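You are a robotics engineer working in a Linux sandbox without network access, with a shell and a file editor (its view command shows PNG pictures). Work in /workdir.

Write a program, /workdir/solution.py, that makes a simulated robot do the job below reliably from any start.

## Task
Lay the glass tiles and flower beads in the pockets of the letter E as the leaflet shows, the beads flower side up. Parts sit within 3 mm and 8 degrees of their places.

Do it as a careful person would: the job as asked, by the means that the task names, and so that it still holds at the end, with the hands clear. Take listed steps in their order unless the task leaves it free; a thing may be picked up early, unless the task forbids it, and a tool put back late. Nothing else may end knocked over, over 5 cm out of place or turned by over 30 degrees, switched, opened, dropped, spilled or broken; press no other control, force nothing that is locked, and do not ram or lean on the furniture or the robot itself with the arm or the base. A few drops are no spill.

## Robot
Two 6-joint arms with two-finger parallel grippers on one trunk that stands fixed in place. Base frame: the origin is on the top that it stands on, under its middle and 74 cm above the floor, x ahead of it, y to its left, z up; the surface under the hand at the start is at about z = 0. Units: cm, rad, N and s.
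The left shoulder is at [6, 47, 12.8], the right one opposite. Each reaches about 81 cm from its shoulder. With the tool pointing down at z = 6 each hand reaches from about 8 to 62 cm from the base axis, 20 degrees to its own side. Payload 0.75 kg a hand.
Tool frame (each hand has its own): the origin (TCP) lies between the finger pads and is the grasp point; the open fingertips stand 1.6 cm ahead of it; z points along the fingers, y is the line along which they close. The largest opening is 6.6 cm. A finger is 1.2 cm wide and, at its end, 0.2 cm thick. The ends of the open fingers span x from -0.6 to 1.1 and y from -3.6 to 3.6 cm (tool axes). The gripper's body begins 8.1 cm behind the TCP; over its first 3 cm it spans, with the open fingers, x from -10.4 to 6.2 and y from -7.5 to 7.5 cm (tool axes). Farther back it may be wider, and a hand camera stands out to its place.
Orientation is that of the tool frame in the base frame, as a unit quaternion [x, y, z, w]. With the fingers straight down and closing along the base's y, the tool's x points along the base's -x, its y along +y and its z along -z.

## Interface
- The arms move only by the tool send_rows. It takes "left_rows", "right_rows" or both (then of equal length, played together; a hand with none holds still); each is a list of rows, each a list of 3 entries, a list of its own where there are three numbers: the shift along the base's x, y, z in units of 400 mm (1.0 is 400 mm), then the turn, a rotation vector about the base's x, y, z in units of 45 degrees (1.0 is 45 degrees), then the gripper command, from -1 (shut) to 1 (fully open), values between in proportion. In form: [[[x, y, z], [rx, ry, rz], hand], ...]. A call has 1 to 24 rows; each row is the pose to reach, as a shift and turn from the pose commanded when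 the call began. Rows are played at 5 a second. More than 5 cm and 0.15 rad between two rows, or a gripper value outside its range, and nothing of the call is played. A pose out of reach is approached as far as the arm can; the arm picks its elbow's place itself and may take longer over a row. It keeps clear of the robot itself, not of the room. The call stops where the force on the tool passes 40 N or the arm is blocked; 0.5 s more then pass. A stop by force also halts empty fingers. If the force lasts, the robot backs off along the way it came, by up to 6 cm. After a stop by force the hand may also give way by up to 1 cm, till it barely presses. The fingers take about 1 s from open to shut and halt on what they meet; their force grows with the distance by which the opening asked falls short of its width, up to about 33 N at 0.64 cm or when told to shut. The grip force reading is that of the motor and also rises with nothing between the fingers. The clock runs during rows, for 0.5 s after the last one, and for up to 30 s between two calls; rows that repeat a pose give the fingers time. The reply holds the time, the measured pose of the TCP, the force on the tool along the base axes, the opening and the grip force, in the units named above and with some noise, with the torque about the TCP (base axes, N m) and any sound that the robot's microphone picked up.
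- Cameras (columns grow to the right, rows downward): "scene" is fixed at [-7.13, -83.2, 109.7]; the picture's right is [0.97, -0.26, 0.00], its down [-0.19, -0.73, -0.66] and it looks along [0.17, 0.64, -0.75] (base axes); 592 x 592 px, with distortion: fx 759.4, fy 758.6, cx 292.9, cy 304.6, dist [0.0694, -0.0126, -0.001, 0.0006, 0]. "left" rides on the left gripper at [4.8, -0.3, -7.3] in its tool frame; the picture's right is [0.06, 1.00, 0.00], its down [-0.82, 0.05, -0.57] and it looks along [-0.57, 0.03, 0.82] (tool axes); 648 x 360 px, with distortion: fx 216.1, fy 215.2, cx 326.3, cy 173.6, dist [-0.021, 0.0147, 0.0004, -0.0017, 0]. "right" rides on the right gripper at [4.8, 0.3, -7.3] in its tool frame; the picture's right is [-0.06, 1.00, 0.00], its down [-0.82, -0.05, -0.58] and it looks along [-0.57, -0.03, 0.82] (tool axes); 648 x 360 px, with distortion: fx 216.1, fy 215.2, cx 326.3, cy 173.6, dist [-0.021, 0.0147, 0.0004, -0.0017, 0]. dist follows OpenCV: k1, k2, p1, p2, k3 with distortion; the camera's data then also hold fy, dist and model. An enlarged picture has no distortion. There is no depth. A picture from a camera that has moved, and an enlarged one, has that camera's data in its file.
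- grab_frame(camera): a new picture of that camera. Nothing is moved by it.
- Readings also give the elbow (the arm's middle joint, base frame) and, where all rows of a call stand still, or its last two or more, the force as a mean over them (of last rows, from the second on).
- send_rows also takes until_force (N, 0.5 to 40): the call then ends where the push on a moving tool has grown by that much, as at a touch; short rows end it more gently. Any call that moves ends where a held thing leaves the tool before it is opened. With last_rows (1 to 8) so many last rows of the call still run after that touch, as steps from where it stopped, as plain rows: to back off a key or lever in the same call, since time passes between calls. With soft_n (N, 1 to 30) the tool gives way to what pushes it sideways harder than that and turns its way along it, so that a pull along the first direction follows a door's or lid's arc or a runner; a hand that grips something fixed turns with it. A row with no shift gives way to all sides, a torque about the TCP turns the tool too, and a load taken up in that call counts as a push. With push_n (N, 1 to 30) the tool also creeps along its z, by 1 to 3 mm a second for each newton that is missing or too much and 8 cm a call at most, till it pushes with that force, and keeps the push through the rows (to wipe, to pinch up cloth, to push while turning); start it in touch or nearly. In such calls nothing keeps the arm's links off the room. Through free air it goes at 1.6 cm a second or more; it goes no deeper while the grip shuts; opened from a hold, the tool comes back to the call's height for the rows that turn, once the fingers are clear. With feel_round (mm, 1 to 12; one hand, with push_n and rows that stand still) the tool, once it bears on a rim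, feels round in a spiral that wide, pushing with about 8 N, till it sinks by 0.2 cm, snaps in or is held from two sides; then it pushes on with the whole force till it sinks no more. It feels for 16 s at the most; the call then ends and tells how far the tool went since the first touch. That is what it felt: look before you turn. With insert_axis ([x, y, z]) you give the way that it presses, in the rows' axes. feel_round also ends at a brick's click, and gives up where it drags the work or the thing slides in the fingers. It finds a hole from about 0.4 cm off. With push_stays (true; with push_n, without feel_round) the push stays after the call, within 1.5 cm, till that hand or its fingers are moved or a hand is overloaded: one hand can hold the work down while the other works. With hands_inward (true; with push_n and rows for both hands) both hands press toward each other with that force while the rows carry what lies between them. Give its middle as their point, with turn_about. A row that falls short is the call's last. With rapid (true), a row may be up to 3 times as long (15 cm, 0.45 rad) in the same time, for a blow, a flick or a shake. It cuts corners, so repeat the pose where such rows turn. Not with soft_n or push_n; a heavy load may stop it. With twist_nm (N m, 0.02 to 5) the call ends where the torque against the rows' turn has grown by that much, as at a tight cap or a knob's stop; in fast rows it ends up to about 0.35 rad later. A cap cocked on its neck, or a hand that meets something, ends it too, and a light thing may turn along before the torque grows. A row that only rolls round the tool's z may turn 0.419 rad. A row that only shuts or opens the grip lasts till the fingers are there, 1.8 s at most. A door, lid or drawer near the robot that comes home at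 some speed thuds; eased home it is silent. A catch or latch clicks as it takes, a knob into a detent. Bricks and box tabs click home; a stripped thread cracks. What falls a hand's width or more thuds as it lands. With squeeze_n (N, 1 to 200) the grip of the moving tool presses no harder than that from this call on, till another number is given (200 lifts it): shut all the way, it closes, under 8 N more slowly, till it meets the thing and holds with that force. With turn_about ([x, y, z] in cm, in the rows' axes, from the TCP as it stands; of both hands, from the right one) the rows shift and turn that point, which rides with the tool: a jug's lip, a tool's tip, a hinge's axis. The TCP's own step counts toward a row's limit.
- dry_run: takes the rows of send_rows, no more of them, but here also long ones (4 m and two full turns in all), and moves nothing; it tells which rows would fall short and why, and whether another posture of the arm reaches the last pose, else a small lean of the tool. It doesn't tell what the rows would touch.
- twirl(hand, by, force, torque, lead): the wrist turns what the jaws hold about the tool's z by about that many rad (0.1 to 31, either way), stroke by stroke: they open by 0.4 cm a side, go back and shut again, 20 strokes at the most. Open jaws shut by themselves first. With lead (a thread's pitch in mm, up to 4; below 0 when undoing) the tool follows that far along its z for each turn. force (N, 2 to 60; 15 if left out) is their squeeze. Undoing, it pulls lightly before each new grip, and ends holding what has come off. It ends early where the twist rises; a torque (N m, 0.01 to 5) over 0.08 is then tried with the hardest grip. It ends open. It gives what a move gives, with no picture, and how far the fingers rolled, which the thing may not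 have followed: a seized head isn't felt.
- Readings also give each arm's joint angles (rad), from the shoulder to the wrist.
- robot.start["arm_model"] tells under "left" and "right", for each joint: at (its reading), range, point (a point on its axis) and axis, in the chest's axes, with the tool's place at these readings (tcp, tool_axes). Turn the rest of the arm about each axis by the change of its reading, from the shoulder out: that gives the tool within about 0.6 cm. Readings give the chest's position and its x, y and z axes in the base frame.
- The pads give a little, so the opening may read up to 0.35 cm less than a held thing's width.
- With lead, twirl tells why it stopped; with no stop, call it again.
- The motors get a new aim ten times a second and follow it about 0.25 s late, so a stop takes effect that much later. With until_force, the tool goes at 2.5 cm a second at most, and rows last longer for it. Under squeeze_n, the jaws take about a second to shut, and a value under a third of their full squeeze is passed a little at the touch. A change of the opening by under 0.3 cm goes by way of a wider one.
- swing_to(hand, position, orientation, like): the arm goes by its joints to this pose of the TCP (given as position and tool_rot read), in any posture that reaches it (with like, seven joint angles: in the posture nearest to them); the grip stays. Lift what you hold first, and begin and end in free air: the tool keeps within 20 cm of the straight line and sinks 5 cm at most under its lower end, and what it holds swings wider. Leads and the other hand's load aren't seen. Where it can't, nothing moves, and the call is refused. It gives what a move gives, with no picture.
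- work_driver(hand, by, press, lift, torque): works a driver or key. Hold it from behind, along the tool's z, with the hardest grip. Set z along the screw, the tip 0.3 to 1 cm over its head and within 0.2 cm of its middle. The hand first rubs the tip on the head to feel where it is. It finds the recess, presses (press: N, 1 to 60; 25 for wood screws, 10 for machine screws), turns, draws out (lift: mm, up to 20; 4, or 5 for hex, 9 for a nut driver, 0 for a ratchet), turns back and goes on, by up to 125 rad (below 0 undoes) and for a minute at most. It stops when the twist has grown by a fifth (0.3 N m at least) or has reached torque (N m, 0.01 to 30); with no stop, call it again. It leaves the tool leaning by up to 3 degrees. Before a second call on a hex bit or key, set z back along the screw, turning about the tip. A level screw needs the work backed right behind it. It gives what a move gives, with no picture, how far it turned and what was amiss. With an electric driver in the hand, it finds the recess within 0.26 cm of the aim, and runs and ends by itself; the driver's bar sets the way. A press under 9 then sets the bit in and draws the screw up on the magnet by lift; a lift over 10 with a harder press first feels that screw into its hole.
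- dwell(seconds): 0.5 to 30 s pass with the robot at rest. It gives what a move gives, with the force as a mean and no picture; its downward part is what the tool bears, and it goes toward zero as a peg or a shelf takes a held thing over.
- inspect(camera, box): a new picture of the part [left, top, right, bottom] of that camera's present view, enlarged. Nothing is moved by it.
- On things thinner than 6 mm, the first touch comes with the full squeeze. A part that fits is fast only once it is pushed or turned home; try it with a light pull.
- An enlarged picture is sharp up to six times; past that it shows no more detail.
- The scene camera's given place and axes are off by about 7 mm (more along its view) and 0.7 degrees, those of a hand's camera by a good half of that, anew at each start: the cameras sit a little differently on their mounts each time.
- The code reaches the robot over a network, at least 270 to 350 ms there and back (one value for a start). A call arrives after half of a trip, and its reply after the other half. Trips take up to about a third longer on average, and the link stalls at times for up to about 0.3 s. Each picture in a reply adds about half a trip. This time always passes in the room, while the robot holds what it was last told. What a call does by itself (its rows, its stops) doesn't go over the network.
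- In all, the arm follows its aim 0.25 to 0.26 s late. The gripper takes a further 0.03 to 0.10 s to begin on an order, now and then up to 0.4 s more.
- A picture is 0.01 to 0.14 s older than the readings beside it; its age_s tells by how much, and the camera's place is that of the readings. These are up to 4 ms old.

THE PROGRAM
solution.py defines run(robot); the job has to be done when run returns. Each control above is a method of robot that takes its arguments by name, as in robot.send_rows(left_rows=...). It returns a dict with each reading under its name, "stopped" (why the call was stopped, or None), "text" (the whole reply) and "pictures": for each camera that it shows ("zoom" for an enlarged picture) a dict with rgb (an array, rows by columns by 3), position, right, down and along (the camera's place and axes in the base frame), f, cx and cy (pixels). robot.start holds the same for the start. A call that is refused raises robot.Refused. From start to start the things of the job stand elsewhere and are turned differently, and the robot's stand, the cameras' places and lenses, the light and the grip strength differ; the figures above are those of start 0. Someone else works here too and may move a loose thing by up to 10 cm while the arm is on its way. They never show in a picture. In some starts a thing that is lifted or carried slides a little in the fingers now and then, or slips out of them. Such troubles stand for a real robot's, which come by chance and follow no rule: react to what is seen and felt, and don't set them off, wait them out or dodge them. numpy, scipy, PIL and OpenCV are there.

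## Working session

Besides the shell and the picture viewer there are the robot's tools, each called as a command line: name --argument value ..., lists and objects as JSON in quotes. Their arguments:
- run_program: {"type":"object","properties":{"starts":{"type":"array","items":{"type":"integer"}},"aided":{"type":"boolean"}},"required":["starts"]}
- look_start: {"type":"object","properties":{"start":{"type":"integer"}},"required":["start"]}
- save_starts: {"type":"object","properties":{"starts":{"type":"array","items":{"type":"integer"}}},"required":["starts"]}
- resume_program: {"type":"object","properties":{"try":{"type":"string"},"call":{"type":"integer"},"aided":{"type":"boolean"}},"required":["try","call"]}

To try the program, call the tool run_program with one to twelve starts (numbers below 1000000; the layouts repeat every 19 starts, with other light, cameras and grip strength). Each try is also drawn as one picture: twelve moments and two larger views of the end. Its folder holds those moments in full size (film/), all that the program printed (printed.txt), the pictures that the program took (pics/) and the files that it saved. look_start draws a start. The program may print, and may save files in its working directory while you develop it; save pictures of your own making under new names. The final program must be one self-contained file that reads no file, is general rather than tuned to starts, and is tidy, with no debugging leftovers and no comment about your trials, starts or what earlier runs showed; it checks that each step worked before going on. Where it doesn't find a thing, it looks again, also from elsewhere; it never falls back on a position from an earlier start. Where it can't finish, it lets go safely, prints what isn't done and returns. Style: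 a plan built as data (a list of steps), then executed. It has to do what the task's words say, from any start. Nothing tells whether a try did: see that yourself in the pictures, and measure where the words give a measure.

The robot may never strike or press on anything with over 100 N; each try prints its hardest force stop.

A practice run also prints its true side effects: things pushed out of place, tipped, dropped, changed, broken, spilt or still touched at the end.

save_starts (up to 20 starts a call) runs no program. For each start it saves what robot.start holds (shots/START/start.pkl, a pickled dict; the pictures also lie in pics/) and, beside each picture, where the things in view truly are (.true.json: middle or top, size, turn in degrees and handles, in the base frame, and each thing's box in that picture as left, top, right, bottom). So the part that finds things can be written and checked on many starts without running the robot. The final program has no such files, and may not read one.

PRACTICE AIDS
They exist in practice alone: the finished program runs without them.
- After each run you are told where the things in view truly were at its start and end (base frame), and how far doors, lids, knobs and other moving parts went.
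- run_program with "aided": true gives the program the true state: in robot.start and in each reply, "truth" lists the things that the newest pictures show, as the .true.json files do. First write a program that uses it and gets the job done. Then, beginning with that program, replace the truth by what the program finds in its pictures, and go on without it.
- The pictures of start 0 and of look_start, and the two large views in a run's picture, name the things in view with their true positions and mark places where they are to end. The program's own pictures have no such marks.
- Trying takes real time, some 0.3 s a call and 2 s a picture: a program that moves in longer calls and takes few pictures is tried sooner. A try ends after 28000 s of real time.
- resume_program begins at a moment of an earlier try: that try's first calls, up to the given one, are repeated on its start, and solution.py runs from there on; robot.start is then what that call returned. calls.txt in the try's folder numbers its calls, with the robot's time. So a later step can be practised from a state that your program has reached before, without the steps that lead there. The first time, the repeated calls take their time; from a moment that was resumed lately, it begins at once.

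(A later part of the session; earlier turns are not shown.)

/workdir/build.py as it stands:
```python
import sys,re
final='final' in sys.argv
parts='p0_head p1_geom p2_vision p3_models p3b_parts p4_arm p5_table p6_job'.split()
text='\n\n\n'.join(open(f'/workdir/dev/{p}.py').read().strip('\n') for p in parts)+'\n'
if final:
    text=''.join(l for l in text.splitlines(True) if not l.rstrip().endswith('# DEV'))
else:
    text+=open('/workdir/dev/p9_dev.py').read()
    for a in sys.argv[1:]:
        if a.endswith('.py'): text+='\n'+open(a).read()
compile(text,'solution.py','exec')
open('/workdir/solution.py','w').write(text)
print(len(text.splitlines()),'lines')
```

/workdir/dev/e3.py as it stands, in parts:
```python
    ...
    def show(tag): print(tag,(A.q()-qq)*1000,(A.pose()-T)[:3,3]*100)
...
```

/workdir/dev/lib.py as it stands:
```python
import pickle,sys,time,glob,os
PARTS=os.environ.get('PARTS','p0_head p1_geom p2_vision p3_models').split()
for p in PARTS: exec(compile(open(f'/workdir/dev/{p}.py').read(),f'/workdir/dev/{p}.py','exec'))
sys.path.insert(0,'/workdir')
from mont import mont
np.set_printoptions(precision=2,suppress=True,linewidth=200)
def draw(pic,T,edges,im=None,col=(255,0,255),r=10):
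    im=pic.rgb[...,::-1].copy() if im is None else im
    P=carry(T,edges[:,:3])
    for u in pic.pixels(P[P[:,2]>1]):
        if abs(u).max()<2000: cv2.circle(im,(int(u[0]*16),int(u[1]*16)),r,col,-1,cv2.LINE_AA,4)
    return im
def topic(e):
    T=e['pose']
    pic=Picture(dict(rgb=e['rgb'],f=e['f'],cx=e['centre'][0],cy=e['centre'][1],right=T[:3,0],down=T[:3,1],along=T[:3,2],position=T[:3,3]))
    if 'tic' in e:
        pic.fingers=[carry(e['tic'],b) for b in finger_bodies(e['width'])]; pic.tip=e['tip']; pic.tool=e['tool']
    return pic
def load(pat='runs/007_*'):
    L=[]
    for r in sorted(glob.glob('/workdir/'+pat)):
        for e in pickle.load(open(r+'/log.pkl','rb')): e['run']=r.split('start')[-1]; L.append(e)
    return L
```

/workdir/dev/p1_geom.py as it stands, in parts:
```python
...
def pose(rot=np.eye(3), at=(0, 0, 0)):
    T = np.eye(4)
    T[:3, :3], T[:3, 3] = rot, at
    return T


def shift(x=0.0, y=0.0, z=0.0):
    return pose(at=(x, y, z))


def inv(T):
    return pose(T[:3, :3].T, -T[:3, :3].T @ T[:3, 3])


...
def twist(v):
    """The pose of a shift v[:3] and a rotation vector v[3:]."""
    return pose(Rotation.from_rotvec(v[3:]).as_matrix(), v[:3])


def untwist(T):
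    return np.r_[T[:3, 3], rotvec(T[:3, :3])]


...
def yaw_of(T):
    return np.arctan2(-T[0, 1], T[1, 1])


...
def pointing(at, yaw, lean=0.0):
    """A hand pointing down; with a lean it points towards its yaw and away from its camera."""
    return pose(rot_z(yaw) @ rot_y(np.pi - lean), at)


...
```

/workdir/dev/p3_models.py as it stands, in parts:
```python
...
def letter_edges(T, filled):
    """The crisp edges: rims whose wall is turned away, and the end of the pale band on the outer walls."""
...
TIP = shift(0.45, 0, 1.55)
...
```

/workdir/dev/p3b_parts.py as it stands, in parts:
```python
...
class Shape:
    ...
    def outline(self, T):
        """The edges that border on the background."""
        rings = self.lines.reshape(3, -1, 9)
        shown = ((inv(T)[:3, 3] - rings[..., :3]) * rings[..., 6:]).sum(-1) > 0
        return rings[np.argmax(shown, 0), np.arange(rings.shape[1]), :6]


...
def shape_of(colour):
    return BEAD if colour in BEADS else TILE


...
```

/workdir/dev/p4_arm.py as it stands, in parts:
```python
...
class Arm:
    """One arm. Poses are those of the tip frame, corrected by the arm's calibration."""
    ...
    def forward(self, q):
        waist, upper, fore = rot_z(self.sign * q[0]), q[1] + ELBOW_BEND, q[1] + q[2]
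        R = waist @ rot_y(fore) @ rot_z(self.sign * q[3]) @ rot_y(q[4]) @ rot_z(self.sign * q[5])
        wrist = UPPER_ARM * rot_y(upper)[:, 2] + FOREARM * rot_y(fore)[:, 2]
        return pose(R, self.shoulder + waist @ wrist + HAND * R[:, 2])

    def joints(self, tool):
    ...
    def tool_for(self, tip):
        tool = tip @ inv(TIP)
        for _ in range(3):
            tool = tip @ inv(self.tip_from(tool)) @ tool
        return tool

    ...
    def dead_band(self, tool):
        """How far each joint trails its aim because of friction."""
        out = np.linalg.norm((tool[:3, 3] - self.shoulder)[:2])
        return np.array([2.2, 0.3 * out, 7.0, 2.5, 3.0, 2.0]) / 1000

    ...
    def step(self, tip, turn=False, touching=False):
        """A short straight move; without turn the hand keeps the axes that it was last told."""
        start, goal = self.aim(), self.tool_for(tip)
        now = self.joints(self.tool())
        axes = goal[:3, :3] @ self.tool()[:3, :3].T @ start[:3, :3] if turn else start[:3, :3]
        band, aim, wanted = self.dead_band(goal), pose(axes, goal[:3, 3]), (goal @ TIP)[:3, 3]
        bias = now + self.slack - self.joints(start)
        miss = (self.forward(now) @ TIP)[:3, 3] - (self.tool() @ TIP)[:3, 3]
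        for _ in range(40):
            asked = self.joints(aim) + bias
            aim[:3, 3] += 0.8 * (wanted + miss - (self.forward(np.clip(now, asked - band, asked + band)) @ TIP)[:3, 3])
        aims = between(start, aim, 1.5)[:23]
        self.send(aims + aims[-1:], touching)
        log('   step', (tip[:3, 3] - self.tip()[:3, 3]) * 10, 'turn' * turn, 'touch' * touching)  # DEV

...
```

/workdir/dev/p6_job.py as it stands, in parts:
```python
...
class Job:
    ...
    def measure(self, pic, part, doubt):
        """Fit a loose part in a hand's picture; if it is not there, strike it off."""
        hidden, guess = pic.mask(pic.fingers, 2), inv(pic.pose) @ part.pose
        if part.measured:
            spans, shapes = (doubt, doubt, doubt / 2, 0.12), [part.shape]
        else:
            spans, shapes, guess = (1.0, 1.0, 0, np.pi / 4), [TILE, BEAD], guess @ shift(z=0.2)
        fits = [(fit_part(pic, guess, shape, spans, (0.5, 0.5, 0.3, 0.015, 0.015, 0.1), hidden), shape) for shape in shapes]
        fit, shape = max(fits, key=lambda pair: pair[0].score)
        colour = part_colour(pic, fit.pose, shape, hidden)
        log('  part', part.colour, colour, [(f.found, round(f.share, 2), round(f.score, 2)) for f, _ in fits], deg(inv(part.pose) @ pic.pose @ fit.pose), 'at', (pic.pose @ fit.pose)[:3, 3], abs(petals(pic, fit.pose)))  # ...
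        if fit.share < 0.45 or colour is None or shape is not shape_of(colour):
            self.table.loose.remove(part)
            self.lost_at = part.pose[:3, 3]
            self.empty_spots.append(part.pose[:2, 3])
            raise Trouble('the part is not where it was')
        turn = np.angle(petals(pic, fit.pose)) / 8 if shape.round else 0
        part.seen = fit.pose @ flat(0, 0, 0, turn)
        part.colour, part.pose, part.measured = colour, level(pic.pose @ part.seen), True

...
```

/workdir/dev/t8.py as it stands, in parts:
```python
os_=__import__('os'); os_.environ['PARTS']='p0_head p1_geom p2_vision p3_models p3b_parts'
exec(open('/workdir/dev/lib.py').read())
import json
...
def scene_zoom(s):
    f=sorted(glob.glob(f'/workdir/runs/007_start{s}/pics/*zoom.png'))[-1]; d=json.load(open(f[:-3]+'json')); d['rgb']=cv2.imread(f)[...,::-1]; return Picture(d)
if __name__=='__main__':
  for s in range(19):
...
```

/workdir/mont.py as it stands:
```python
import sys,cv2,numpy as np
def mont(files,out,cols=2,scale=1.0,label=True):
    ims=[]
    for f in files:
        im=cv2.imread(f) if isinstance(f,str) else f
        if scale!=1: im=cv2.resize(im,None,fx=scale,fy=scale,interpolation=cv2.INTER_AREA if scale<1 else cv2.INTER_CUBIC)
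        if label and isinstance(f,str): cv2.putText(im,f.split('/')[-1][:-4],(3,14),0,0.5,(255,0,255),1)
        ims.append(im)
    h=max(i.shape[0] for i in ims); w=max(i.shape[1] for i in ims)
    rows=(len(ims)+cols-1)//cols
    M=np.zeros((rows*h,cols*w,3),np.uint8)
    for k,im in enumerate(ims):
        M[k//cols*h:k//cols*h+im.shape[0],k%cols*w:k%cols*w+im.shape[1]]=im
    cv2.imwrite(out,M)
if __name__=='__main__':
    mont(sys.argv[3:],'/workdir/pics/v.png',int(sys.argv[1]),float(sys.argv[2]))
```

```bash
cd /workdir && sed -i "s/'turn' \* turn, 'touch' \* touching/'turn' * bool(turn), 'touch' * bool(touching)/" dev/p4_arm.py && cut -c1-260 runs/008_start1/log.txt | head -75; tail -1 runs/008_start1/log.txt; ls runs/008_start1/pics | head; wc -l dev/p*.py
```

```text
   0.0 p-1 ===== find the letter and the leaflet
   6.5 p1 find letter 439 1.00 [289.33 -41.49  25.     0.     0.   -86.18]
   6.5 p1 leaflet 191 0.93 [482.81  -7.42   0.     0.     0.     3.16]
   6.5 p1 ===== calibrate the left hand
  12.3 p1    went left [54.58 -1.14 11.   -0.01  0.26] 16 [ 4.97 -3.67  4.43]
  12.3 p2   fingers 0.93 [ 1.71 -1.21 -4.03 -0.04  0.05  0.3 ]
  12.3 p2   letter 318 1.00 [-13.98  16.36   0.45  -0.31   2.32   0.02]
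  15.6 p2    went left [54.83 -1.11  9.    0.8   0.26] 7 [-3.83 -0.39 -6.47]
  15.6 p3   fingers 0.97 [ 1.67 -1.19 -3.98 -0.04  0.03  0.26]
  15.6 p3   letter 295 1.00 [ 3.68 -1.18  1.91 -0.32  2.    0.48]
  19.9 p3    went left [56.28 -1.12  7.   -0.8   0.26] 12 [ 1.34 -1.42 -5.87]
  19.9 p4   fingers 0.96 [ 1.71 -1.24 -4.01  0.02  0.04  0.24]
  19.9 p4   letter 259 1.00 [-3.87  2.33  1.54 -0.03  2.29 -0.76]
  19.9 p4 calibrate left 3 [  0.    -0.35  -2.09  12.06 -28.65 -12.63] [-0.08  0.01  0.03 -0.   -0.01  0.   30.84 -3.95 -1.51] 1.19
  19.9 p4   letter at [308.6  -39.36  25.     0.     0.   -86.4 ]
  19.9 p4 ===== calibrate the right hand
  25.4 p4    went left [25.  0. 24.  0.  0.] 17 [ -5.11   4.97 -11.83]
  29.5 p4    went right [50.63  1.04 11.    0.01  0.  ] 14 [ 2.05 -2.3   4.17]
  29.5 p5   fingers 0.93 [-1.57  2.28 -1.41  0.07  0.05 -0.32]
  29.5 p5   letter 392 0.97 [-2.63 -2.01 -1.55  1.5  -1.39 -1.3 ]
  32.6 p5    went right [50.49  1.03  9.   -0.78  0.  ] 6 [-0.48  3.66  2.71]
  32.6 p6   fingers 0.84 [-1.52  2.26 -1.47  0.02  0.07 -0.3 ]
  32.6 p6   letter 300 0.95 [-0.62  1.13 -1.98  1.15 -1.18  0.12]
  37.1 p6    went right [51.34  1.07  7.    0.78  0.  ] 12 [ -1.     1.   -12.83]
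  37.1 p7   fingers 0.92 [-1.55  2.27 -1.44  0.07  0.08 -0.31]
  37.1 p7   letter 370 0.99 [ 1.11 -2.29 -1.32  1.91 -1.21 -0.07]
  37.1 p7 calibrate right 3 [-0.   -4.18 -1.9  31.5   7.23 -5.68] [-0.   -0.   -0.01 -0.   -0.01 -0.   29.9  -3.49 -1.53] 1.26
  37.1 p7   letter at [298.99 -35.03  25.     0.     0.   -87.83]
  37.1 p7 ===== list the parts
  37.1 p7   new part white [7.74 6.71]
  37.1 p7   new part blue [ 11.88 -21.25]
  37.1 p7   new part yellow [12.9   3.89]
  37.1 p7   new part yellow [14.31 -6.75]
  37.1 p7   new part blue [18.23 30.  ]
  37.1 p7   new part green [ 20.12 -19.12]
  37.1 p7   new part green [25.38  8.75]
  37.1 p7   new part purple [ 27.67 -30.07]
  37.1 p7   new part purple [27.66 15.23]
  37.1 p7   new part green [29.62 19.22]
  37.1 p7   new part red [ 33.5  -26.47]
  37.1 p7   new part green [41.96 21.22]
  37.1 p7   new part yellow [42.76 16.08]
  37.1 p7   new part white [42.89  6.92]
  37.1 p7   new part white [ 44.86 -19.9 ]
  37.1 p7   new part green [ 45.64 -27.37]
  37.1 p7   new part yellow [48.77 25.61]
  37.1 p7 stock [0.97 0.65] [('white', 8.0, 7.0), ('blue', 12.0, -21.0), ('yellow', 13.0, 4.0), ('yellow', 14.0, -7.0), ('blue', 18.0, 30.0), ('green', 20.0, -19.0), ('green', 25.0, 9.0), ('purple', 28.0, -30.0), ('purple', 28.0, 15.0), ('green', 30.0, 19.0), 
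  37.1 p7 ===== lay a green part in pocket (0, 0)
  37.1 p7 choose (0, 0) green [[0.7, 0.5, 0.5, 0.6, 0.7], [0.1, 0.7, 1.6, 1.6, 0.3], [0.1, 0.7, 0.6, 0.7, 0.2], [0.0, 0.0, 0.0, 0.1, 0.2], [0.0, 0.0, 0.0, 0.1, 0.2]]
  42.7 p7    went right [25.  0. 24.  0.  0.] 15 [ -3.29  -2.75 -10.3 ]
  45.9 p7    went left [37.4  -0.86  8.   -0.    0.  ] 9 [ 6.08 -5.25  1.3 ]
  45.9 p8   part green green [(82, np.float64(0.51), np.float64(0.49)), (32, np.float64(0.29), np.float64(0.23))] [-1.89 -0.61  2.41  0.48 -0.09  0.92] at [30.58 18.8   0.24] 0.00
  45.9 p8 pick left green [30.58 18.8   0.24] [37.41 -0.85  0.69 -0.7   0.  ] 0.07 3.70
  49.6 p8    went left [37.41 -0.85  3.09 -0.7   0.  ] 7 [-2.33  2.65 -5.61]
  49.6 p9   part green green [(138, np.float64(0.96), np.float64(0.87))] [-0.21  0.05  1.29  0.06  0.11 -0.14] at [30.58 18.82  0.37] 0.00
  51.5 p9    step [ 0.3  -1.   -1.83] turn 
  52.8 p9    step [ 0.23 -0.3   0.8 ]  
  54.2 p9    step [-0.59  0.73  0.47]  
  54.2 p10   part green green [(130, np.float64(0.9), np.float64(0.8))] [ 0.05 -0.07  0.08 -0.06  0.3   0.03] at [30.57 18.81  0.38] 0.00
  54.2 p10   grip miss [-0.66  0.68  0.55]
  56.3 p10   shut 2.08 [-0.23 -0.66 -8.07  0.05  0.48 -0.3 ]
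  57.9 p10    step [ 0.19 -0.04  0.81]  
  57.9 p11   held 2.08 0.73 0.66 [ 1.34 -0.02  0.03  0.14  0.3   0.2 ] 0.84 0.78 [ 0.91  0.14  1.26  0.21 -0.14  0.23]
  61.6 p11    went left [56.08 -0.95  4.6  -0.58  0.01] 9 [-4.49  1.26 -4.37]
  61.6 p11 drop (0, 0) [56.17 -0.95  2.5  -0.58  0.  ] 0.48 3.70
  61.6 p12   held 2.08 0.88 0.73 [-0.04  0.23  0.09 -0.09 -0.24  0.01] 0.90 0.74 [-0.19  0.2   0.63  0.11 -0.63 -0.06]
  61.6 p12   letter 132 0.99 [ 4.6   9.21 -0.17  0.21  0.12  1.51]
  61.6 p12   MISS [-1.53 -3.39 25.55 -1.24 -0.2  -1.68] [2.1, -1.6, 3.2]
  63.7 p12 Traceback (most recent call last):
  File "solution.py", line 1394, in run
    real_run(robot)
    ~~~~~~~~^^^^^^^
  File "solution.py", line 1347, in run
    step.action(*step.args)
    ~~~~~~~~~~~^^^^^^^^^^^^
  63.7 p12 cpu 3.87
000_left.json
000_left.png
000_right.json
000_right.png
000_scene.json
000_scene.png
001_zoom.json
001_zoom.png
005_zoom.json
005_zoom.png
   13 dev/p0_head.py
   80 dev/p1_geom.py
  135 dev/p2_vision.py
  105 dev/p3_models.py
  178 dev/p3b_parts.py
  213 dev/p4_arm.py
  169 dev/p5_table.py
  461 dev/p6_job.py
   44 dev/p9_dev.py
 1398 total
```

```bash
cd /workdir && sed -i "s/\[(f.found, round(f.share, 2), round(f.score, 2)) for f, _ in fits\]/np.array([(f.share, f.score) for f, _ in fits]).ravel()/; /log('stock'/s/, \[(p.colour.*\])  # DEV/, len(self.table.loose))  # DEV/" dev/p6_job.py && grep -n "log('stock'" dev/p6_job.py && python3 build.py
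```

```text
157:        log('stock', self.scene_error[:2, 3], len(self.table.loose))  # DEV
1399 lines
```

run_program --starts '[1,4]'

```text
start 1: the program ran to its end; ended at 123 s after 95 calls; force stops 1, the hardest at 43 N; side effects: mo l5 is still touched; picture: runs/009_start1/film.png
truly, at the start (base frame, cm): pocketed ee letter middle [30.4, -3.8, 1.3], turned -86.0 degrees; glass tile middle [30.0, 19.0, 1.0], turned -179.0 degrees; glass tile middle [43.5, 15.8, 0.6], turned -171.0 degrees; glass tile middle [42.7, 21.0, 0.6], turned 161.0 degrees; flower bead middle [5.6, 17.0, 0.6], turned 39.0 degrees; glass tile middle [8.0, 6.5, 0.6], turned 102.0 degrees; glass tile middle [49.6, 25.5, 0.6], turned 119.0 degrees; flower bead middle [18.5, 29.9, 0.6], turned -85.0 degrees; glass tile middle [43.4, 6.6, 0.6], turned 129.0 degrees; glass tile middle [46.3, -28.0, 0.6], turned 85.0 degrees; flower bead middle [12.2, -21.6, 0.6], turned 153.0 degrees; glass tile middle [13.2, 3.6, 0.6], turned 52.0 degrees; glass tile middle [45.5, -20.5, 0.6], turned 158.0 degrees; glass tile middle [25.7, 8.5, 1.0], turned 2.0 degrees; glass tile middle [14.6, -7.1, 0.6], turned 78.0 degrees; glass tile middle [20.4, -19.4, 1.0], turned -169.0 degrees
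truly, at the end (base frame, cm): pocketed ee letter middle [23.5, -5.9, 1.3], turned -80.0 degrees; glass tile middle [30.0, 19.0, 1.0], turned -179.0 degrees; glass tile middle [43.5, 15.8, 0.6], turned -171.0 degrees; glass tile middle [31.1, 46.7, 25.2], turned 180.0 degrees; flower bead middle [5.6, 17.0, 0.6], turned 39.0 degrees; glass tile middle [8.0, 6.5, 0.6], turned 102.0 degrees; glass tile middle [49.6, 25.5, 0.6], turned 119.0 degrees; flower bead middle [18.5, 29.9, 0.6], turned -85.0 degrees; glass tile middle [43.4, 6.6, 0.6], turned 129.0 degrees; glass tile middle [46.3, -28.0, 0.6], turned 85.0 degrees; flower bead middle [12.2, -21.6, 0.6], turned 153.0 degrees; glass tile middle [13.2, 3.6, 0.6], turned 52.0 degrees; glass tile middle [45.5, -20.5, 0.6], turned 158.0 degrees; glass tile middle [25.7, 8.5, 1.0], turned 2.0 degrees; glass tile middle [11.6, -8.6, 0.6], turned 100.0 degrees; glass tile middle [20.4, -19.4, 1.0], turned -169.0 degrees
Not done: lay a green part in pocket (0, 0)

start 4: the program ran to its end; ended at 122 s after 90 calls; force stops 0; side effects: mo l1 is still touched; picture: runs/009_start4/film.png
truly, at the start (base frame, cm): pocketed ee letter middle [30.7, -1.6, 1.3], turned -93.0 degrees; glass tile middle [15.7, 8.4, 0.6], turned 178.0 degrees; glass tile middle [23.8, 37.2, 0.6], turned 87.0 degrees; glass tile middle [39.7, 16.0, 0.6], turned 177.0 degrees; flower bead middle [23.8, 15.0, 1.0], turned 142.0 degrees; glass tile middle [33.1, 36.2, 0.6], turned -65.0 degrees; glass tile middle [19.3, 26.9, 1.0], turned 122.0 degrees; flower bead middle [38.3, 23.9, 0.6], turned 169.0 degrees; glass tile middle [32.5, 16.7, 1.0], turned -47.0 degrees; glass tile middle [30.5, -15.7, 1.0],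 turned -20.0 degrees; flower bead middle [15.3, -36.9, 0.6], turned -178.0 degrees; glass tile middle [32.7, -37.1, 0.6], turned 66.0 degrees; glass tile middle [11.1, -30.2, 0.6], turned 146.0 degrees; glass tile middle [15.2, 0.4, 0.6], turned -57.0 degrees; glass tile middle [42.1, -30.6, 0.6], turned -96.0 degrees; glass tile middle [4.9, -13.3, 0.6], turned 143.0 degrees
truly, at the end (base frame, cm): pocketed ee letter middle [30.7, -1.6, 1.3], turned -93.0 degrees; glass tile middle [31.4, 47.5, 24.8], turned -90.0 degrees; glass tile middle [23.8, 37.2, 0.6], turned 87.0 degrees; glass tile middle [39.7, 16.0, 0.6], turned 177.0 degrees; flower bead middle [23.8, 15.0, 1.0], turned 142.0 degrees; glass tile middle [33.1, 36.2, 0.6], turned -65.0 degrees; glass tile middle [19.4, 27.0, 1.0], turned 122.0 degrees; flower bead middle [38.3, 23.9, 0.6], turned 169.0 degrees; glass tile middle [32.5, 16.7, 1.0], turned -48.0 degrees; glass tile middle [30.5, -15.7, 1.0], turned -20.0 degrees; flower bead middle [15.3, -36.9, 0.6], turned -178.0 degrees; glass tile middle [32.7, -37.1, 0.6], turned 66.0 degrees; glass tile middle [11.1, -30.2, 0.6], turned 146.0 degrees; glass tile middle [15.2, 0.4, 0.6], turned -57.0 degrees; glass tile middle [42.1, -30.6, 0.6], turned -96.0 degrees; glass tile middle [4.9, -13.3, 0.6], turned 143.0 degrees
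Not done: lay a green part in pocket (0, 0)
```

```bash
cd /workdir; sed -n '/lay a green/,$p' runs/009_start1/log.txt | cut -c1-330 | head -60; echo; sed -n '/lay a green/,$p' runs/009_start4/log.txt | cut -c1-230 | head -50
```

```text
  37.1 p7 ===== lay a green part in pocket (0, 0)
  37.1 p7 choose (0, 0) green [[0.7, 0.5, 0.5, 0.6, 0.7], [0.1, 0.7, 1.6, 1.6, 0.3], [0.1, 0.7, 0.6, 0.7, 0.2], [0.0, 0.0, 0.0, 0.1, 0.2], [0.0, 0.0, 0.0, 0.1, 0.2]]
  42.6 p7    went right [25.  0. 24.  0.  0.] 15 [ -2.7   -3.23 -10.41]
  45.8 p7    went left [45.17 -0.62  8.   -0.    0.  ] 9 [ 6.81 -3.63  3.69]
  45.8 p8   part green green [0.96 0.86 0.53 0.42] [  0.36  -1.17  -0.02  -0.08  -0.61 -18.65] at [43.17 20.79 -0.  ] 0.00
  45.8 p8 pick left green [43.17 20.79 -0.  ] [45.49 -0.61  0.53  0.29  0.21] 0.33 3.70
  49.1 p8    went left [45.49 -0.61  2.93  0.29  0.21] 5 [-1.77  0.74 -9.85]
  49.1 p9   part green green [0.91 0.82] [ 0.02 -0.4   0.03 -0.13 -0.3  -0.31] at [43.16 20.75  0.  ] 0.00
  51.1 p9    step [-0.45 -0.81 -0.27] turn 
  52.3 p9    step [ 1.  -1.2  2.7]  
  53.7 p9    step [ 1.21 -0.86  2.47]  
  54.9 p9    step [ 1.13 -0.23  3.42]  
  56.1 p9    step [ 0.62 -0.19  0.65]  
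  56.1 p10   part green green [0.98 0.89] [-0.02 -0.19 -0.2  -0.11 -0.07 -0.09] at [43.15 20.73 -0.02] 0.00
  56.1 p10   grip miss [ 0.54 -0.37  0.46]
  58.0 p10   shut 2.08 [ 0.17 -0.13 -9.21 -0.43 11.22  0.32]
  59.6 p10    step [-0.26 -0.58  1.32]  
  59.6 p11   held 2.08 0.95 0.78 [ 0.11  0.05 -0.18  0.04 -0.04  0.15] 0.94 0.80 [ 0.28  0.12 -0.39  0.38 -0.36  0.11]
  64.1 p11    went left [56.1  -0.95  4.73 -0.6   0.2 ] 13 [-3.08  1.19 -4.3 ]
  64.1 p11 drop (0, 0) [56.2  -0.95  2.58 -0.59  0.21] 0.37 3.70
  64.1 p12   held 2.08 0.93 0.88 [-0.03 -0.    0.14  0.08 -0.43 -0.14] 0.94 0.89 [-0.02  0.03  0.14  0.36 -0.49  0.11]
  64.1 p12   letter 176 0.99 [ 4.62  8.96 -0.28  0.12  0.04  1.65]
  64.1 p12   MISS [-1.68 -4.52 25.34 -1.82 -0.49 -1.98] [-2.4, 2.4, 0.9]
  66.0 p12    step [-1.1   0.15 -1.78] turn 
  66.0 p13   held 2.08 0.97 0.85 [-0.02  0.   -0.21 -0.02  0.7   0.04] 0.97 0.84 [-0.02  0.02 -0.22  0.04  0.73  0.06]
  66.0 p13   letter 60 0.98 [ 0.42 -0.37 -0.39  0.33  0.18  0.07]
  66.0 p13   MISS [-0.49  1.47 15.13 -0.92  0.85 -0.  ] [-3.2, 3.9, 0.5]
  67.7 p13    step [-0.33 -0.4  -0.03]  
  67.7 p14   held 2.08 1.00 0.91 [-0.22 -0.01  0.19 -0.04  0.32  0.02] 1.00 0.91 [-0.22 -0.02  0.19 -0.08  0.34 -0.01]
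  67.7 p14   letter 45 0.98 [ 0.27 -0.29 -0.01  0.27 -0.1   0.07]
  67.7 p14   MISS [-0.92  0.53  7.38 -0.69  1.27  0.06] [3.5, -4.6, 2.5]
  69.5 p14    step [-0.01  0.77 -4.42]  touch
  69.5 p15   held 2.08 0.82 0.75 [ 0.09  0.01 -0.08  0.03 -0.18 -0.02] 0.91 0.78 [ 1.01  0.05 -0.91  0.55 -1.12  0.52]
  69.5 p15   letter 35 1.00 [ 0.57  0.18 -0.4   0.4  -0.1  -0.16]
  72.9 p15    went left [50.61 -1.11 20.   -0.    0.26] 7 [-2.14  4.55  1.3 ]
  72.9 p16 find letter 351 0.97 [308.1  -39.06  25.     0.     0.   -86.31]
  72.9 p16 TROUBLE the letter had been moved
  76.6 p16    went left [56.68 -0.94  4.72 -0.57  0.2 ] 7 [-1.47 -0.81 -7.6 ]
  76.6 p16 drop (0, 0) [56.77 -0.94  2.58 -0.57  0.21] 0.37 3.70
  76.6 p17   held 2.08 0.96 0.86 [ 0.17 -0.01 -0.34  0.01  0.12 -0.19] 0.98 0.87 [ 0.44  0.03 -0.62  0.14 -0.17 -0.13]
  76.6 p17   letter 186 0.99 [-0.37 -0.01 -0.01  0.15  0.07  0.02]
  76.6 p17   MISS [-1.11  1.55 28.49 -1.89  0.01 -0.21] [1.5, -1.0, 1.8]
  78.7 p17    step [ 2.53  0.1  -1.37]  
  78.7 p18   held 2.08 0.93 0.85 [-0.2   0.03  0.36  0.06 -0.05  0.18] 0.93 0.85 [-0.27  0.05  0.43  0.15  0.04  0.2 ]
  78.7 p18   letter 49 0.98 [ 0.23  0.07 -0.14  0.26 -0.19  0.08]
  78.7 p18   MISS [-0.96 -2.29  8.66 -1.83  0.11 -0.07] [1.6, -1.5, 2.6]
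  80.5 p18    step [ 2.85 -0.44  2.62]  
  80.5 p19   held 2.08 0.95 0.85 [ 0.25  0.   -0.2  -0.   -0.27 -0.16] 0.96 0.86 [ 0.33  0.01 -0.29 -0.02 -0.36 -0.26]
  80.5 p19   letter 36 1.00 [ 0.33 -0.11 -0.11  0.36 -0.13  0.06]
  83.8 p19    went left [50.59 -1.11 20.   -0.    0.26] 7 [-1.44  6.11  5.77]
  83.8 p20 find letter 351 0.97 [308.22 -39.12  25.     0.     0.   -86.28]
  83.8 p20 TROUBLE the letter had been moved
  87.5 p20    went left [56.67 -0.94  4.74 -0.57  0.2 ] 7 [-0.54 -1.88 -6.6 ]
  87.5 p20 drop (0, 0) [56.78 -0.94  2.58 -0.57  0.21] 0.37 3.70
  87.5 p21   held 2.08 0.94 0.87 [ 0.09  0.02 -0.3   0.06  0.19 -0.04] 0.93 0.87 [ 0.17  0.01 -0.37  0.08  0.08 -0.  ]
  87.5 p21   letter 182 0.99 [-0.34 -0.09 -0.12  0.17  0.02  0.01]
  87.5 p21   MISS [-1.92  0.74 27.61 -1.62  0.07 -0.25] [1.1, -1.2, 2.6]
  89.6 p21    step [ 1.17  0.09 -1.14]  
  89.6 p22   held 2.08 0.99 0.87 [-0.25 -0.02  0.42 -0.03 -0.19  0.09] 0.98 0.86 [-0.38 -0.04  0.54 -0.12  0.18  0.  ]
  89.6 p22   letter 44 0.94 [ 0.4   0.02 -0.3   0.38 -0.18  0.12]

  38.1 p7 ===== lay a green part in pocket (0, 0)
  38.1 p7 choose (0, 0) green [[0.8, 0.1, 0.1, 1.0, 0.2], [0.2, 0.1, 0.7, 0.1, 1.2], [0.1, 0.0, 0.1, 0.0, 0.2], [0.1, 0.0, 0.0, 0.0, 0.1], [0.1, 0.0, 0.0, 0.0, 0.1]]
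  44.0 p7    went right [25.  0. 24.  0.  0.] 16 [ -5.53  -4.67 -13.07]
  48.2 p7    went left [40.21 -1.33  8.   -0.    0.  ] 14 [ 0.03 -6.35  1.67]
  48.2 p8   part green green [0.83 0.79 0.55 0.44] [-1.3  -0.68  0.27 -0.06  0.16 -1.99] at [15.77  8.2   0.03] 0.00
  48.2 p8 pick left green [15.77  8.2   0.03] [40.01 -1.32  0.48 -0.28  0.  ] 0.01 3.70
  51.7 p8    went left [40.01 -1.32  2.88 -0.28  0.  ] 4 [ 0.03  3.4  -7.59]
  51.7 p9   part green green [0.86 0.78] [-0.12 -0.09  0.42 -0.13  0.03 -0.07] at [15.76  8.21  0.07] 0.00
  53.6 p9    step [-0.32 -1.25  0.79] turn 
  54.9 p9    step [0.51 1.03 1.09]  
  56.3 p9    step [ 0.88 -2.   -0.1 ]  
  56.3 p10   part green green [0.88 0.83] [-0.16  0.33 -0.1   0.05  0.05 -0.04] at [15.8   8.23  0.06] 0.00
  56.3 p10   grip miss [ 1.21 -1.85 -0.19]
  58.6 p10   shut 2.10 [ 1.72  1.01 -9.17  0.06  0.06  0.09]
  60.3 p10    step [ 0.6  -1.49  2.65]  
  60.3 p11   held 2.10 0.84 0.75 [ 0.33  0.02  0.11 -0.05 -0.07  0.26] 0.83 0.76 [ 0.32  0.    0.15 -0.18 -0.08  0.21]
  64.5 p11    went left [55.21 -0.92  4.71 -0.7  -0.  ] 11 [ 1.6   1.5  -4.64]
  64.5 p11 drop (0, 0) [55.36 -0.93  2.5  -0.7   0.  ] 0.12 3.70
  64.5 p12   held 2.10 0.87 0.81 [-0.01 -0.03 -0.04 -0.01  0.01 -0.14] 0.98 0.83 [ 0.15 -0.03 -0.52 -0.09  0.21 -0.11]
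  64.5 p12   letter 136 1.00 [ 5.75  7.15 -0.16  0.26  0.06 -0.05]
  64.5 p12   MISS [-3.81 -8.65 26.37 -1.84 -0.11  0.07] [0.5, -1.6, 3.0]
  66.4 p12    step [ 0.04  1.5  -0.78] turn 
  66.4 p13   held 2.10 0.98 0.88 [-0.03  0.01  0.11 -0.12  0.05  0.04] 0.98 0.88 [-0.03  0.02  0.11 -0.14  0.05  0.01]
  66.4 p13   letter 39 0.91 [-0.09 -0.29 -0.22  0.46 -0.03  0.01]
  69.9 p13    went left [48.87 -1.1  20.   -0.    0.26] 7 [-2.18  4.53  1.8 ]
  69.9 p14 find letter 337 0.97 [307.29 -18.41  25.    -0.    -0.   -93.02]
  69.9 p14 TROUBLE the letter had been moved
  73.8 p14    went left [56.07 -0.92  4.7  -0.71  0.  ] 7 [ 0.8  -0.22 -8.51]
  73.8 p14 drop (0, 0) [56.23 -0.92  2.5  -0.7   0.  ] 0.51 3.70
  73.8 p15   held 2.10 0.85 0.79 [ 0.09 -0.01 -0.15 -0.01  0.03 -0.17] 0.92 0.81 [ 0.28  0.02 -0.68  0.08  0.2  -0.13]
  73.8 p15   letter 139 1.00 [ 0.42 -0.14 -0.26  0.22  0.    0.05]
  73.8 p15   MISS [-0.06 -0.61 30.35 -1.99 -0.05 -0.08] [0.7, -2.0, 1.6]
  76.0 p15    step [-0.01  0.48 -0.76]  
  76.0 p16   held 2.10 0.87 0.83 [-0.04  0.    0.17  0.03  0.02  0.18] 0.88 0.82 [-0.05 -0.01  0.19 -0.03  0.03  0.16]
  76.0 p16   letter 37 0.80 [ 0.27 -0.13 -0.24  0.52 -0.1   0.02]
  79.5 p16    went left [48.84 -1.1  20.   -0.    0.26] 7 [-1.73  3.94  1.59]
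  79.5 p17 find letter 339 0.97 [307.3  -18.34  25.    -0.    -0.   -93.03]
  79.5 p17 TROUBLE the letter had been moved
  83.4 p17    went left [56.07 -0.92  4.7  -0.71  0.  ] 7 [-1.88 -0.17 -7.84]
  83.4 p17 drop (0, 0) [56.23 -0.92  2.5  -0.7   0.  ] 0.50 3.70
  83.4 p18   held 2.10 0.82 0.77 [ 0.11 -0.02 -0.17  0.03 -0.08 -0.09] 0.91 0.80 [ 0.31 -0.01 -0.7  -0.03  0.09  0.02]
  83.4 p18   letter 148 1.00 [ 0.4  -0.31 -0.1   0.19  0.02  0.03]
  83.4 p18   MISS [-0.08  2.08 29.49 -1.92 -0.56  0.19] [-0.1, -0.1, 3.0]
  85.5 p18    step [ 3.54 -1.45  3.63]  
  85.5 p19   held 2.10 0.84 0.81 [-0.05  0.02  0.16 -0.06  0.08  0.07] 0.85 0.81 [-0.05  0.02  0.17 -0.08  0.07  0.07]
  85.5 p19   letter 18 0.49 [-0.36 -0.98 -0.99  0.47  0.21 -0.98]
  88.9 p19    went left [48.83 -1.1  20.   -0.    0.26] 7 [1.98 4.63 1.9 ]
  88.9 p20 find letter 339 0.97 [307.16 -18.79  25.    -0.    -0.   -93.02]
  88.9 p20 TROUBLE the letter had been moved
  93.1 p20    went left [56.09 -0.92  4.7  -0.71  0.  ] 7 [-1.45 -0.76 -8.13]
```

```bash
cd /workdir && sed -n '/lay a green/,$p' runs/009_start1/log.txt | cut -c1-420 | tail -n +61
cat > dev/show.py <<'E'
# usage: show.py RUN cols scale idx...   (overlay of the program's knowledge when the picture was taken)
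import os
os.environ['PARTS']='p0_head p1_geom p2_vision p3_models p3b_parts p4_arm p5_table'
exec(open('/workdir/dev/lib.py').read())
def log(*a): pass
def runpics(run):
    d=glob.glob(f'/workdir/runs/{run}')[0]
    L=pickle.load(open(d+'/log.pkl','rb')); F=sorted(glob.glob(d+'/pics/*zoom.png'),key=lambda f:int(os.path.basename(f).split('_')[0]))
    return L,F
def getpic(L,F,k):
    e=dict(L[k]); e['rgb']=cv2.imread(F[k])[...,::-1]; pic=topic(e); pic.width=e.get('width'); return e,pic
if __name__=='__main__':
    L,F=runpics(sys.argv[1]); ims=[]
    for k in sys.argv[4:]:
        raw=k.endswith('r'); k=int(k.rstrip('r'))
        e,pic=getpic(L,F,k); im=pic.rgb[...,::-1].copy()
        if not raw:
            if e['letter'] is not None:
                T=inv(pic.pose)@e['letter']; draw(pic,T,letter_edges(T,e['filled']),im)
            for c,P,m in e['loose']:
                T=inv(pic.pose)@P; draw(pic,T,shape_of(c).outline(T),im,(0,255,255) if m else (255,255,0),8)
        cv2.putText(im,'%d t%.0f'%(k,e['clock']),(3,16),0,0.6,(0,0,255),2); ims.append(im)
    mont(ims,'/workdir/pics/v.png',int(sys.argv[2]),float(sys.argv[3]))
E
python3 dev/show.py 009_start1 2 0.8 12 15 26 27
```

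```text
  89.6 p22   MISS [-0.91 -0.86  8.56 -1.87  0.06 -0.12] [0.9, -1.7, 2.3]
  91.4 p22    step [ 0.3  -1.36  2.6 ]  
  91.4 p23   held 2.08 0.80 0.74 [ 0.02 -0.04 -0.01 -0.04  0.24  0.19] 0.90 0.76 [-0.81 -0.12  0.77 -0.73  0.86 -0.94]
  91.4 p23   letter 37 1.00 [ 0.36 -0.34 -0.29  0.42 -0.06  0.03]
  94.6 p23    went left [50.59 -1.11 20.   -0.    0.26] 7 [-0.95  2.45  2.32]
  94.6 p24 find letter 351 0.97 [308.06 -39.08  25.     0.     0.   -86.29]
  94.6 p24 TROUBLE the letter had been moved
  98.5 p24    went left [56.67 -0.94  4.73 -0.57  0.2 ] 7 [-0.99 -0.44 -6.94]
  98.5 p24 drop (0, 0) [56.77 -0.94  2.58 -0.57  0.21] 0.37 3.70
  98.5 p25   held 2.08 0.96 0.87 [ 0.17  0.01 -0.34 -0.01 -0.01 -0.24] 0.96 0.88 [ 0.39  0.03 -0.56  0.17 -0.22 -0.15]
  98.5 p25   letter 185 0.99 [-0.31  0.13  0.13  0.14  0.06  0.01]
  98.5 p25   MISS [-0.62  1.12 27.76 -1.47 -0.1  -0.29] [1.9, -1.4, 2.7]
 100.6 p25    step [1.03 0.57 0.6 ]  
 100.6 p26   held 2.08 0.96 0.88 [-0.29  0.03  0.44  0.05  0.01  0.03] 0.96 0.89 [-0.35  0.02  0.5   0.    0.08  0.04]
 100.6 p26   letter 47 1.00 [ 0.2  -0.   -0.16  0.39 -0.22  0.16]
 100.6 p26   MISS [-0.39 -0.7   6.75 -1.7   0.24 -0.24] [1.2, -1.9, 2.6]
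 102.3 p26    step [-0.56  1.55 -4.64]  touch
 102.3 p27   held 2.08 1.00 0.94 [ 0.04 -0.01 -0.03 -0.04  0.02 -0.02] 1.00 0.94 [ 0.04 -0.02 -0.04 -0.08  0.02 -0.06]
 102.3 p27   letter 37 1.00 [ 0.21 -0.09 -0.11  0.39 -0.11 -0.24]
 105.6 p27    went left [50.6  -1.11 20.   -0.    0.26] 7 [-3.87  6.44  1.97]
 105.6 p28 find letter 346 0.97 [308.22 -39.34  25.     0.     0.   -86.52]
 105.6 p28 TROUBLE the letter had been moved
 109.3 p28    went left [56.74 -0.94  4.72 -0.57  0.2 ] 7 [-0.03 -3.32 -7.2 ]
 109.3 p28 drop (0, 0) [56.83 -0.94  2.58 -0.57  0.21] 0.37 3.70
 109.3 p29   held 2.08 0.97 0.85 [ 0.24 -0.08 -0.43 -0.04  0.15  0.11] 0.97 0.88 [ 0.6  -0.03 -0.8  -0.32 -0.22 -0.19]
 109.3 p29   letter 182 0.99 [-0.37 -0.15  0.05  0.15  0.05  0.03]
 109.3 p29   MISS [-3.17  0.4  28.15 -1.73  0.2   0.17] [1.2, -1.0, 3.1]
 111.4 p29    step [3.51 1.17 0.37]  
 111.4 p30   held 2.08 0.86 0.78 [ 0.33  0.09 -0.33 -0.19  0.56  1.11] 0.86 0.79 [ 0.42  0.05 -0.44 -0.33  0.48  1.06]
 111.4 p30   letter 46 0.98 [-0.07  0.05  0.31 -0.08 -0.21 -0.05]
 111.4 p30   MISS [ 0.32 -3.65  6.31 -1.64  1.03  1.23] [1.7, -1.6, 3.1]
 113.4 p30    step [ 19.98 -10.32   0.81]  
 113.4 p31   held 2.08 0.31 0.18 [ 0.08 -0.57  0.02  0.06  0.36 -0.13] 0.34 0.25 [ 9.68 -0.83 -9.45 -0.17  0.29 -1.98]
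 113.4 p31   letter 44 1.00 [-3.14 -1.14 -0.35  0.    0.37  2.32]
 113.4 p31   MISS [ -7.01 -16.3    6.27  -2.6    2.21  -1.42] [7.0, -9.2, -1.2]
 117.0 p31 SHORT [ -3.35  22.57 -13.91  -0.04  -0.1   -0.05] clock: 117.0
left_position: [29.24, 1.58, 4.32]
left_tool_rot: [0.656, 0.743, -0.08, 0.106]
left_ft_force: [-2.9, 6.8, -0.5]
left_ft_torque: [-0.11, -0.12, -0.03]
left_grip_width: 2.08
left_grasp_force: 33.2
left_joint angles: [1.066, 0.475, 0.0, 1.548, 0.103, 0.866, -0.44]
left_elbow: [15.2, 30.3, 36.7]
right_position: [31.56, -47.41, 26.47]
right_tool_rot: [0.001, 1.0, -0.012, -0.004]
right_ft_force: [0.5, 0.0, 0.1]
right_ft_torque: [-0.01, 0.04, 0.02]
right_grip_width: 6.59
right_grasp_force: 0.1
right_joint angles: [0.002, -0.33, 0.0, 1.789, -0.023, 1.691, 0.0]
right_elbow: [1.92, -47.01, 43.09]
left joints allow a turn about the tool's z of: [2.618, -3.491]
chest position: [-0.02, -0.02, 12.79]
chest axes: [[1.0, 0.0, 0.0], [0.0, 1.0, 0.0], [0.0, 0.0, 1.0]]
stops so far: 1, the hardest at 43 N
stopped in row 12 (left hand): the force on the tool passed its limit at 43 N (the readings are from after the stop); the commanded pose is now the measured one
 117.0 p31 TROUBLE stopped in row 12 (left hand): the force on the tool passed its limit at 43 N (the readings are from after the stop); the commanded pose is now the measured one
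 118.6 p31    step [-2.15  0.94  4.02]  
 123.3 p31    went left [25.  0. 24.  0.  0.] 17 [ -5.47   4.29 -10.71]
 123.3 p31 cpu 8.83
```

View /workdir/pics/v.png

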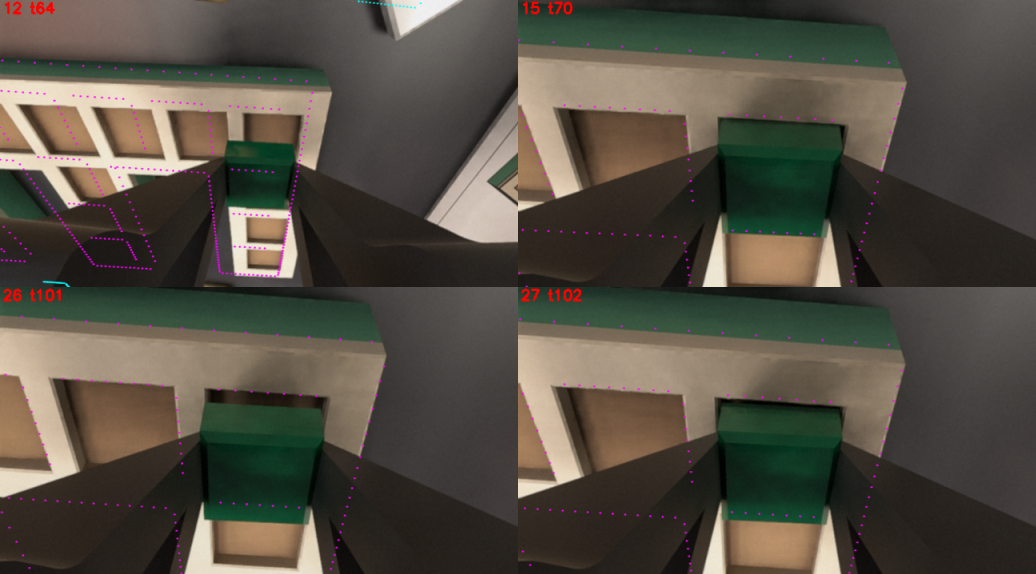

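```bash
cd /workdir && tail -12 runs/009_start1/calls.txt | cut -c1-250; cat > dev/k1.py <<'E'
exec(open('/workdir/dev/show.py').read().split("if __name__")[0])
L,F=runpics('009_start1')
class R: start=pickle.load(open('/workdir/shots/1/start.pkl','rb'))
arm=Arm(R,'left'); e=L[31]; arm.errors=e['errors']
tool=e['tool']; arm.tool=lambda: tool
now=arm.joints(tool); print(now)
rng=np.random.default_rng(0); band=arm.dead_band(tool)
bad=0
for k in range(300):
    arm.slack=band*rng.uniform(-1,1,6); arm.aimed_axes=arm.forward(now+arm.slack)[:3,:3]
    tip=shift(*rng.normal(0,0.5,3))@arm.tip()
    start, goal = arm.aim(), arm.tool_for(tip)
    axes=start[:3,:3]
    aim, wanted = pose(axes, goal[:3, 3]), (goal @ TIP)[:3, 3]
    bias = now + arm.slack - arm.joints(start)
    miss = (arm.forward(now) @ TIP)[:3, 3] - (arm.tool() @ TIP)[:3, 3]
    H=[]
    for _ in range(40):
        asked = arm.joints(aim) + bias
        r=(wanted + miss - (arm.forward(np.clip(now, asked - band, asked + band)) @ TIP)[:3, 3])
        aim[:3, 3] += 0.8 * r; H.append(np.linalg.norm(r))
    if H[-1]>0.05:
        bad+=1
        if bad<5: print(np.array(H)[::3], (aim-goal)[:3,3])
print(bad)
E
python3 dev/k1.py
```

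```text
84 105.9 s inspect
85 106.9 s dry_run
86 109.3 s send_rows
87 109.6 s inspect
88 111.4 s send_rows
89 111.7 s inspect
90 113.4 s send_rows
91 113.7 s inspect
92 117.0 s send_rows
93 118.6 s send_rows
94 118.9 s dry_run
95 123.3 s send_rows
[ 0.91  0.67  1.17  0.13  1.21 -0.64]
0
```

```bash
cd /workdir && python3 - <<'E'
s=open('dev/k1.py').read()
s=s.replace("e=L[31]","e=L[30]").replace("arm.slack=band*rng.uniform(-1,1,6); arm.aimed_axes=arm.forward(now+arm.slack)[:3,:3]","arm.slack=band*np.clip(rng.uniform(-2,2,6),-1,1); arm.aimed_axes=twist(np.r_[0,0,0,rng.normal(0,.01,3)])[:3,:3]@arm.forward(now+arm.slack)[:3,:3]").replace("normal(0,0.5,3)","normal(0,0.25,3)").replace("range(300)","range(1000)")
exec(s)
for k in (29,30,31): print(L[k]['tool'][:3,3],arm.joints(L[k]['tool'])*1000, L[k]['tip'][:3,3])
E
```

```text
[ 0.9   0.73  1.07  0.13  1.23 -0.64]
[0.34 0.12 0.13 0.01 0.02 0.01 0.03 0.03 0.06 0.07 0.13 0.11 0.1  0.06] [ 0.28 -0.11  0.4 ]
[0.25 0.32 0.01 0.   0.   0.   0.   0.   0.01 0.01 0.02 0.03 0.04 0.05] [ 0.05 -0.19  0.56]
[0.46 0.05 0.04 0.01 0.02 0.02 0.05 0.05 0.11 0.15 0.16 0.14 0.13 0.11] [ 0.07 -0.3   0.65]
[0.19 0.04 0.01 0.01 0.02 0.02 0.03 0.03 0.06 0.07 0.12 0.14 0.14 0.13] [0.05 0.19 0.54]
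5
[39.35  2.12  6.83] [ 888.73  708.22 1035.91  124.22 1284.76 -639.37] [39.53  1.59  5.41]
[38.97  1.78  4.65] [ 898.47  727.78 1074.37  125.21 1225.61 -639.46] [39.15  1.25  3.23]
[37.36  2.95  4.66] [ 908.15  674.03 1170.19  126.26 1211.65 -635.07] [37.51  2.45  3.22]
```

```bash
cd /workdir && cat > dev/k2.py <<'E'
exec(open('/workdir/dev/show.py').read().split("if __name__")[0])
L,F=runpics('009_start4')
for k in range(8,20):
    T=L[k]['tip']; print(k, untwist(inv(pointing(T[:3,3],yaw_of(T)))@T)[3:]*57.3)
E
python3 dev/k2.py; python3 dev/show.py 009_start4 2 0.8 15 19
```

```text
8 [1.08 0.67 0.01]
9 [ 1.3  -0.31 -0.  ]
10 [ 0.01 -0.01 -0.  ]
11 [0.45 1.6  0.01]
12 [ 1.58 -0.06 -0.  ]
13 [0.47 0.16 0.  ]
14 [  0.99 -13.55  -0.12]
15 [ 1.64 -0.13 -0.  ]
16 [ 1.61 -0.17 -0.  ]
17 [  1.19 -13.64  -0.14]
18 [ 1.65 -0.57 -0.01]
19 [ 1.86 -0.25 -0.  ]
```

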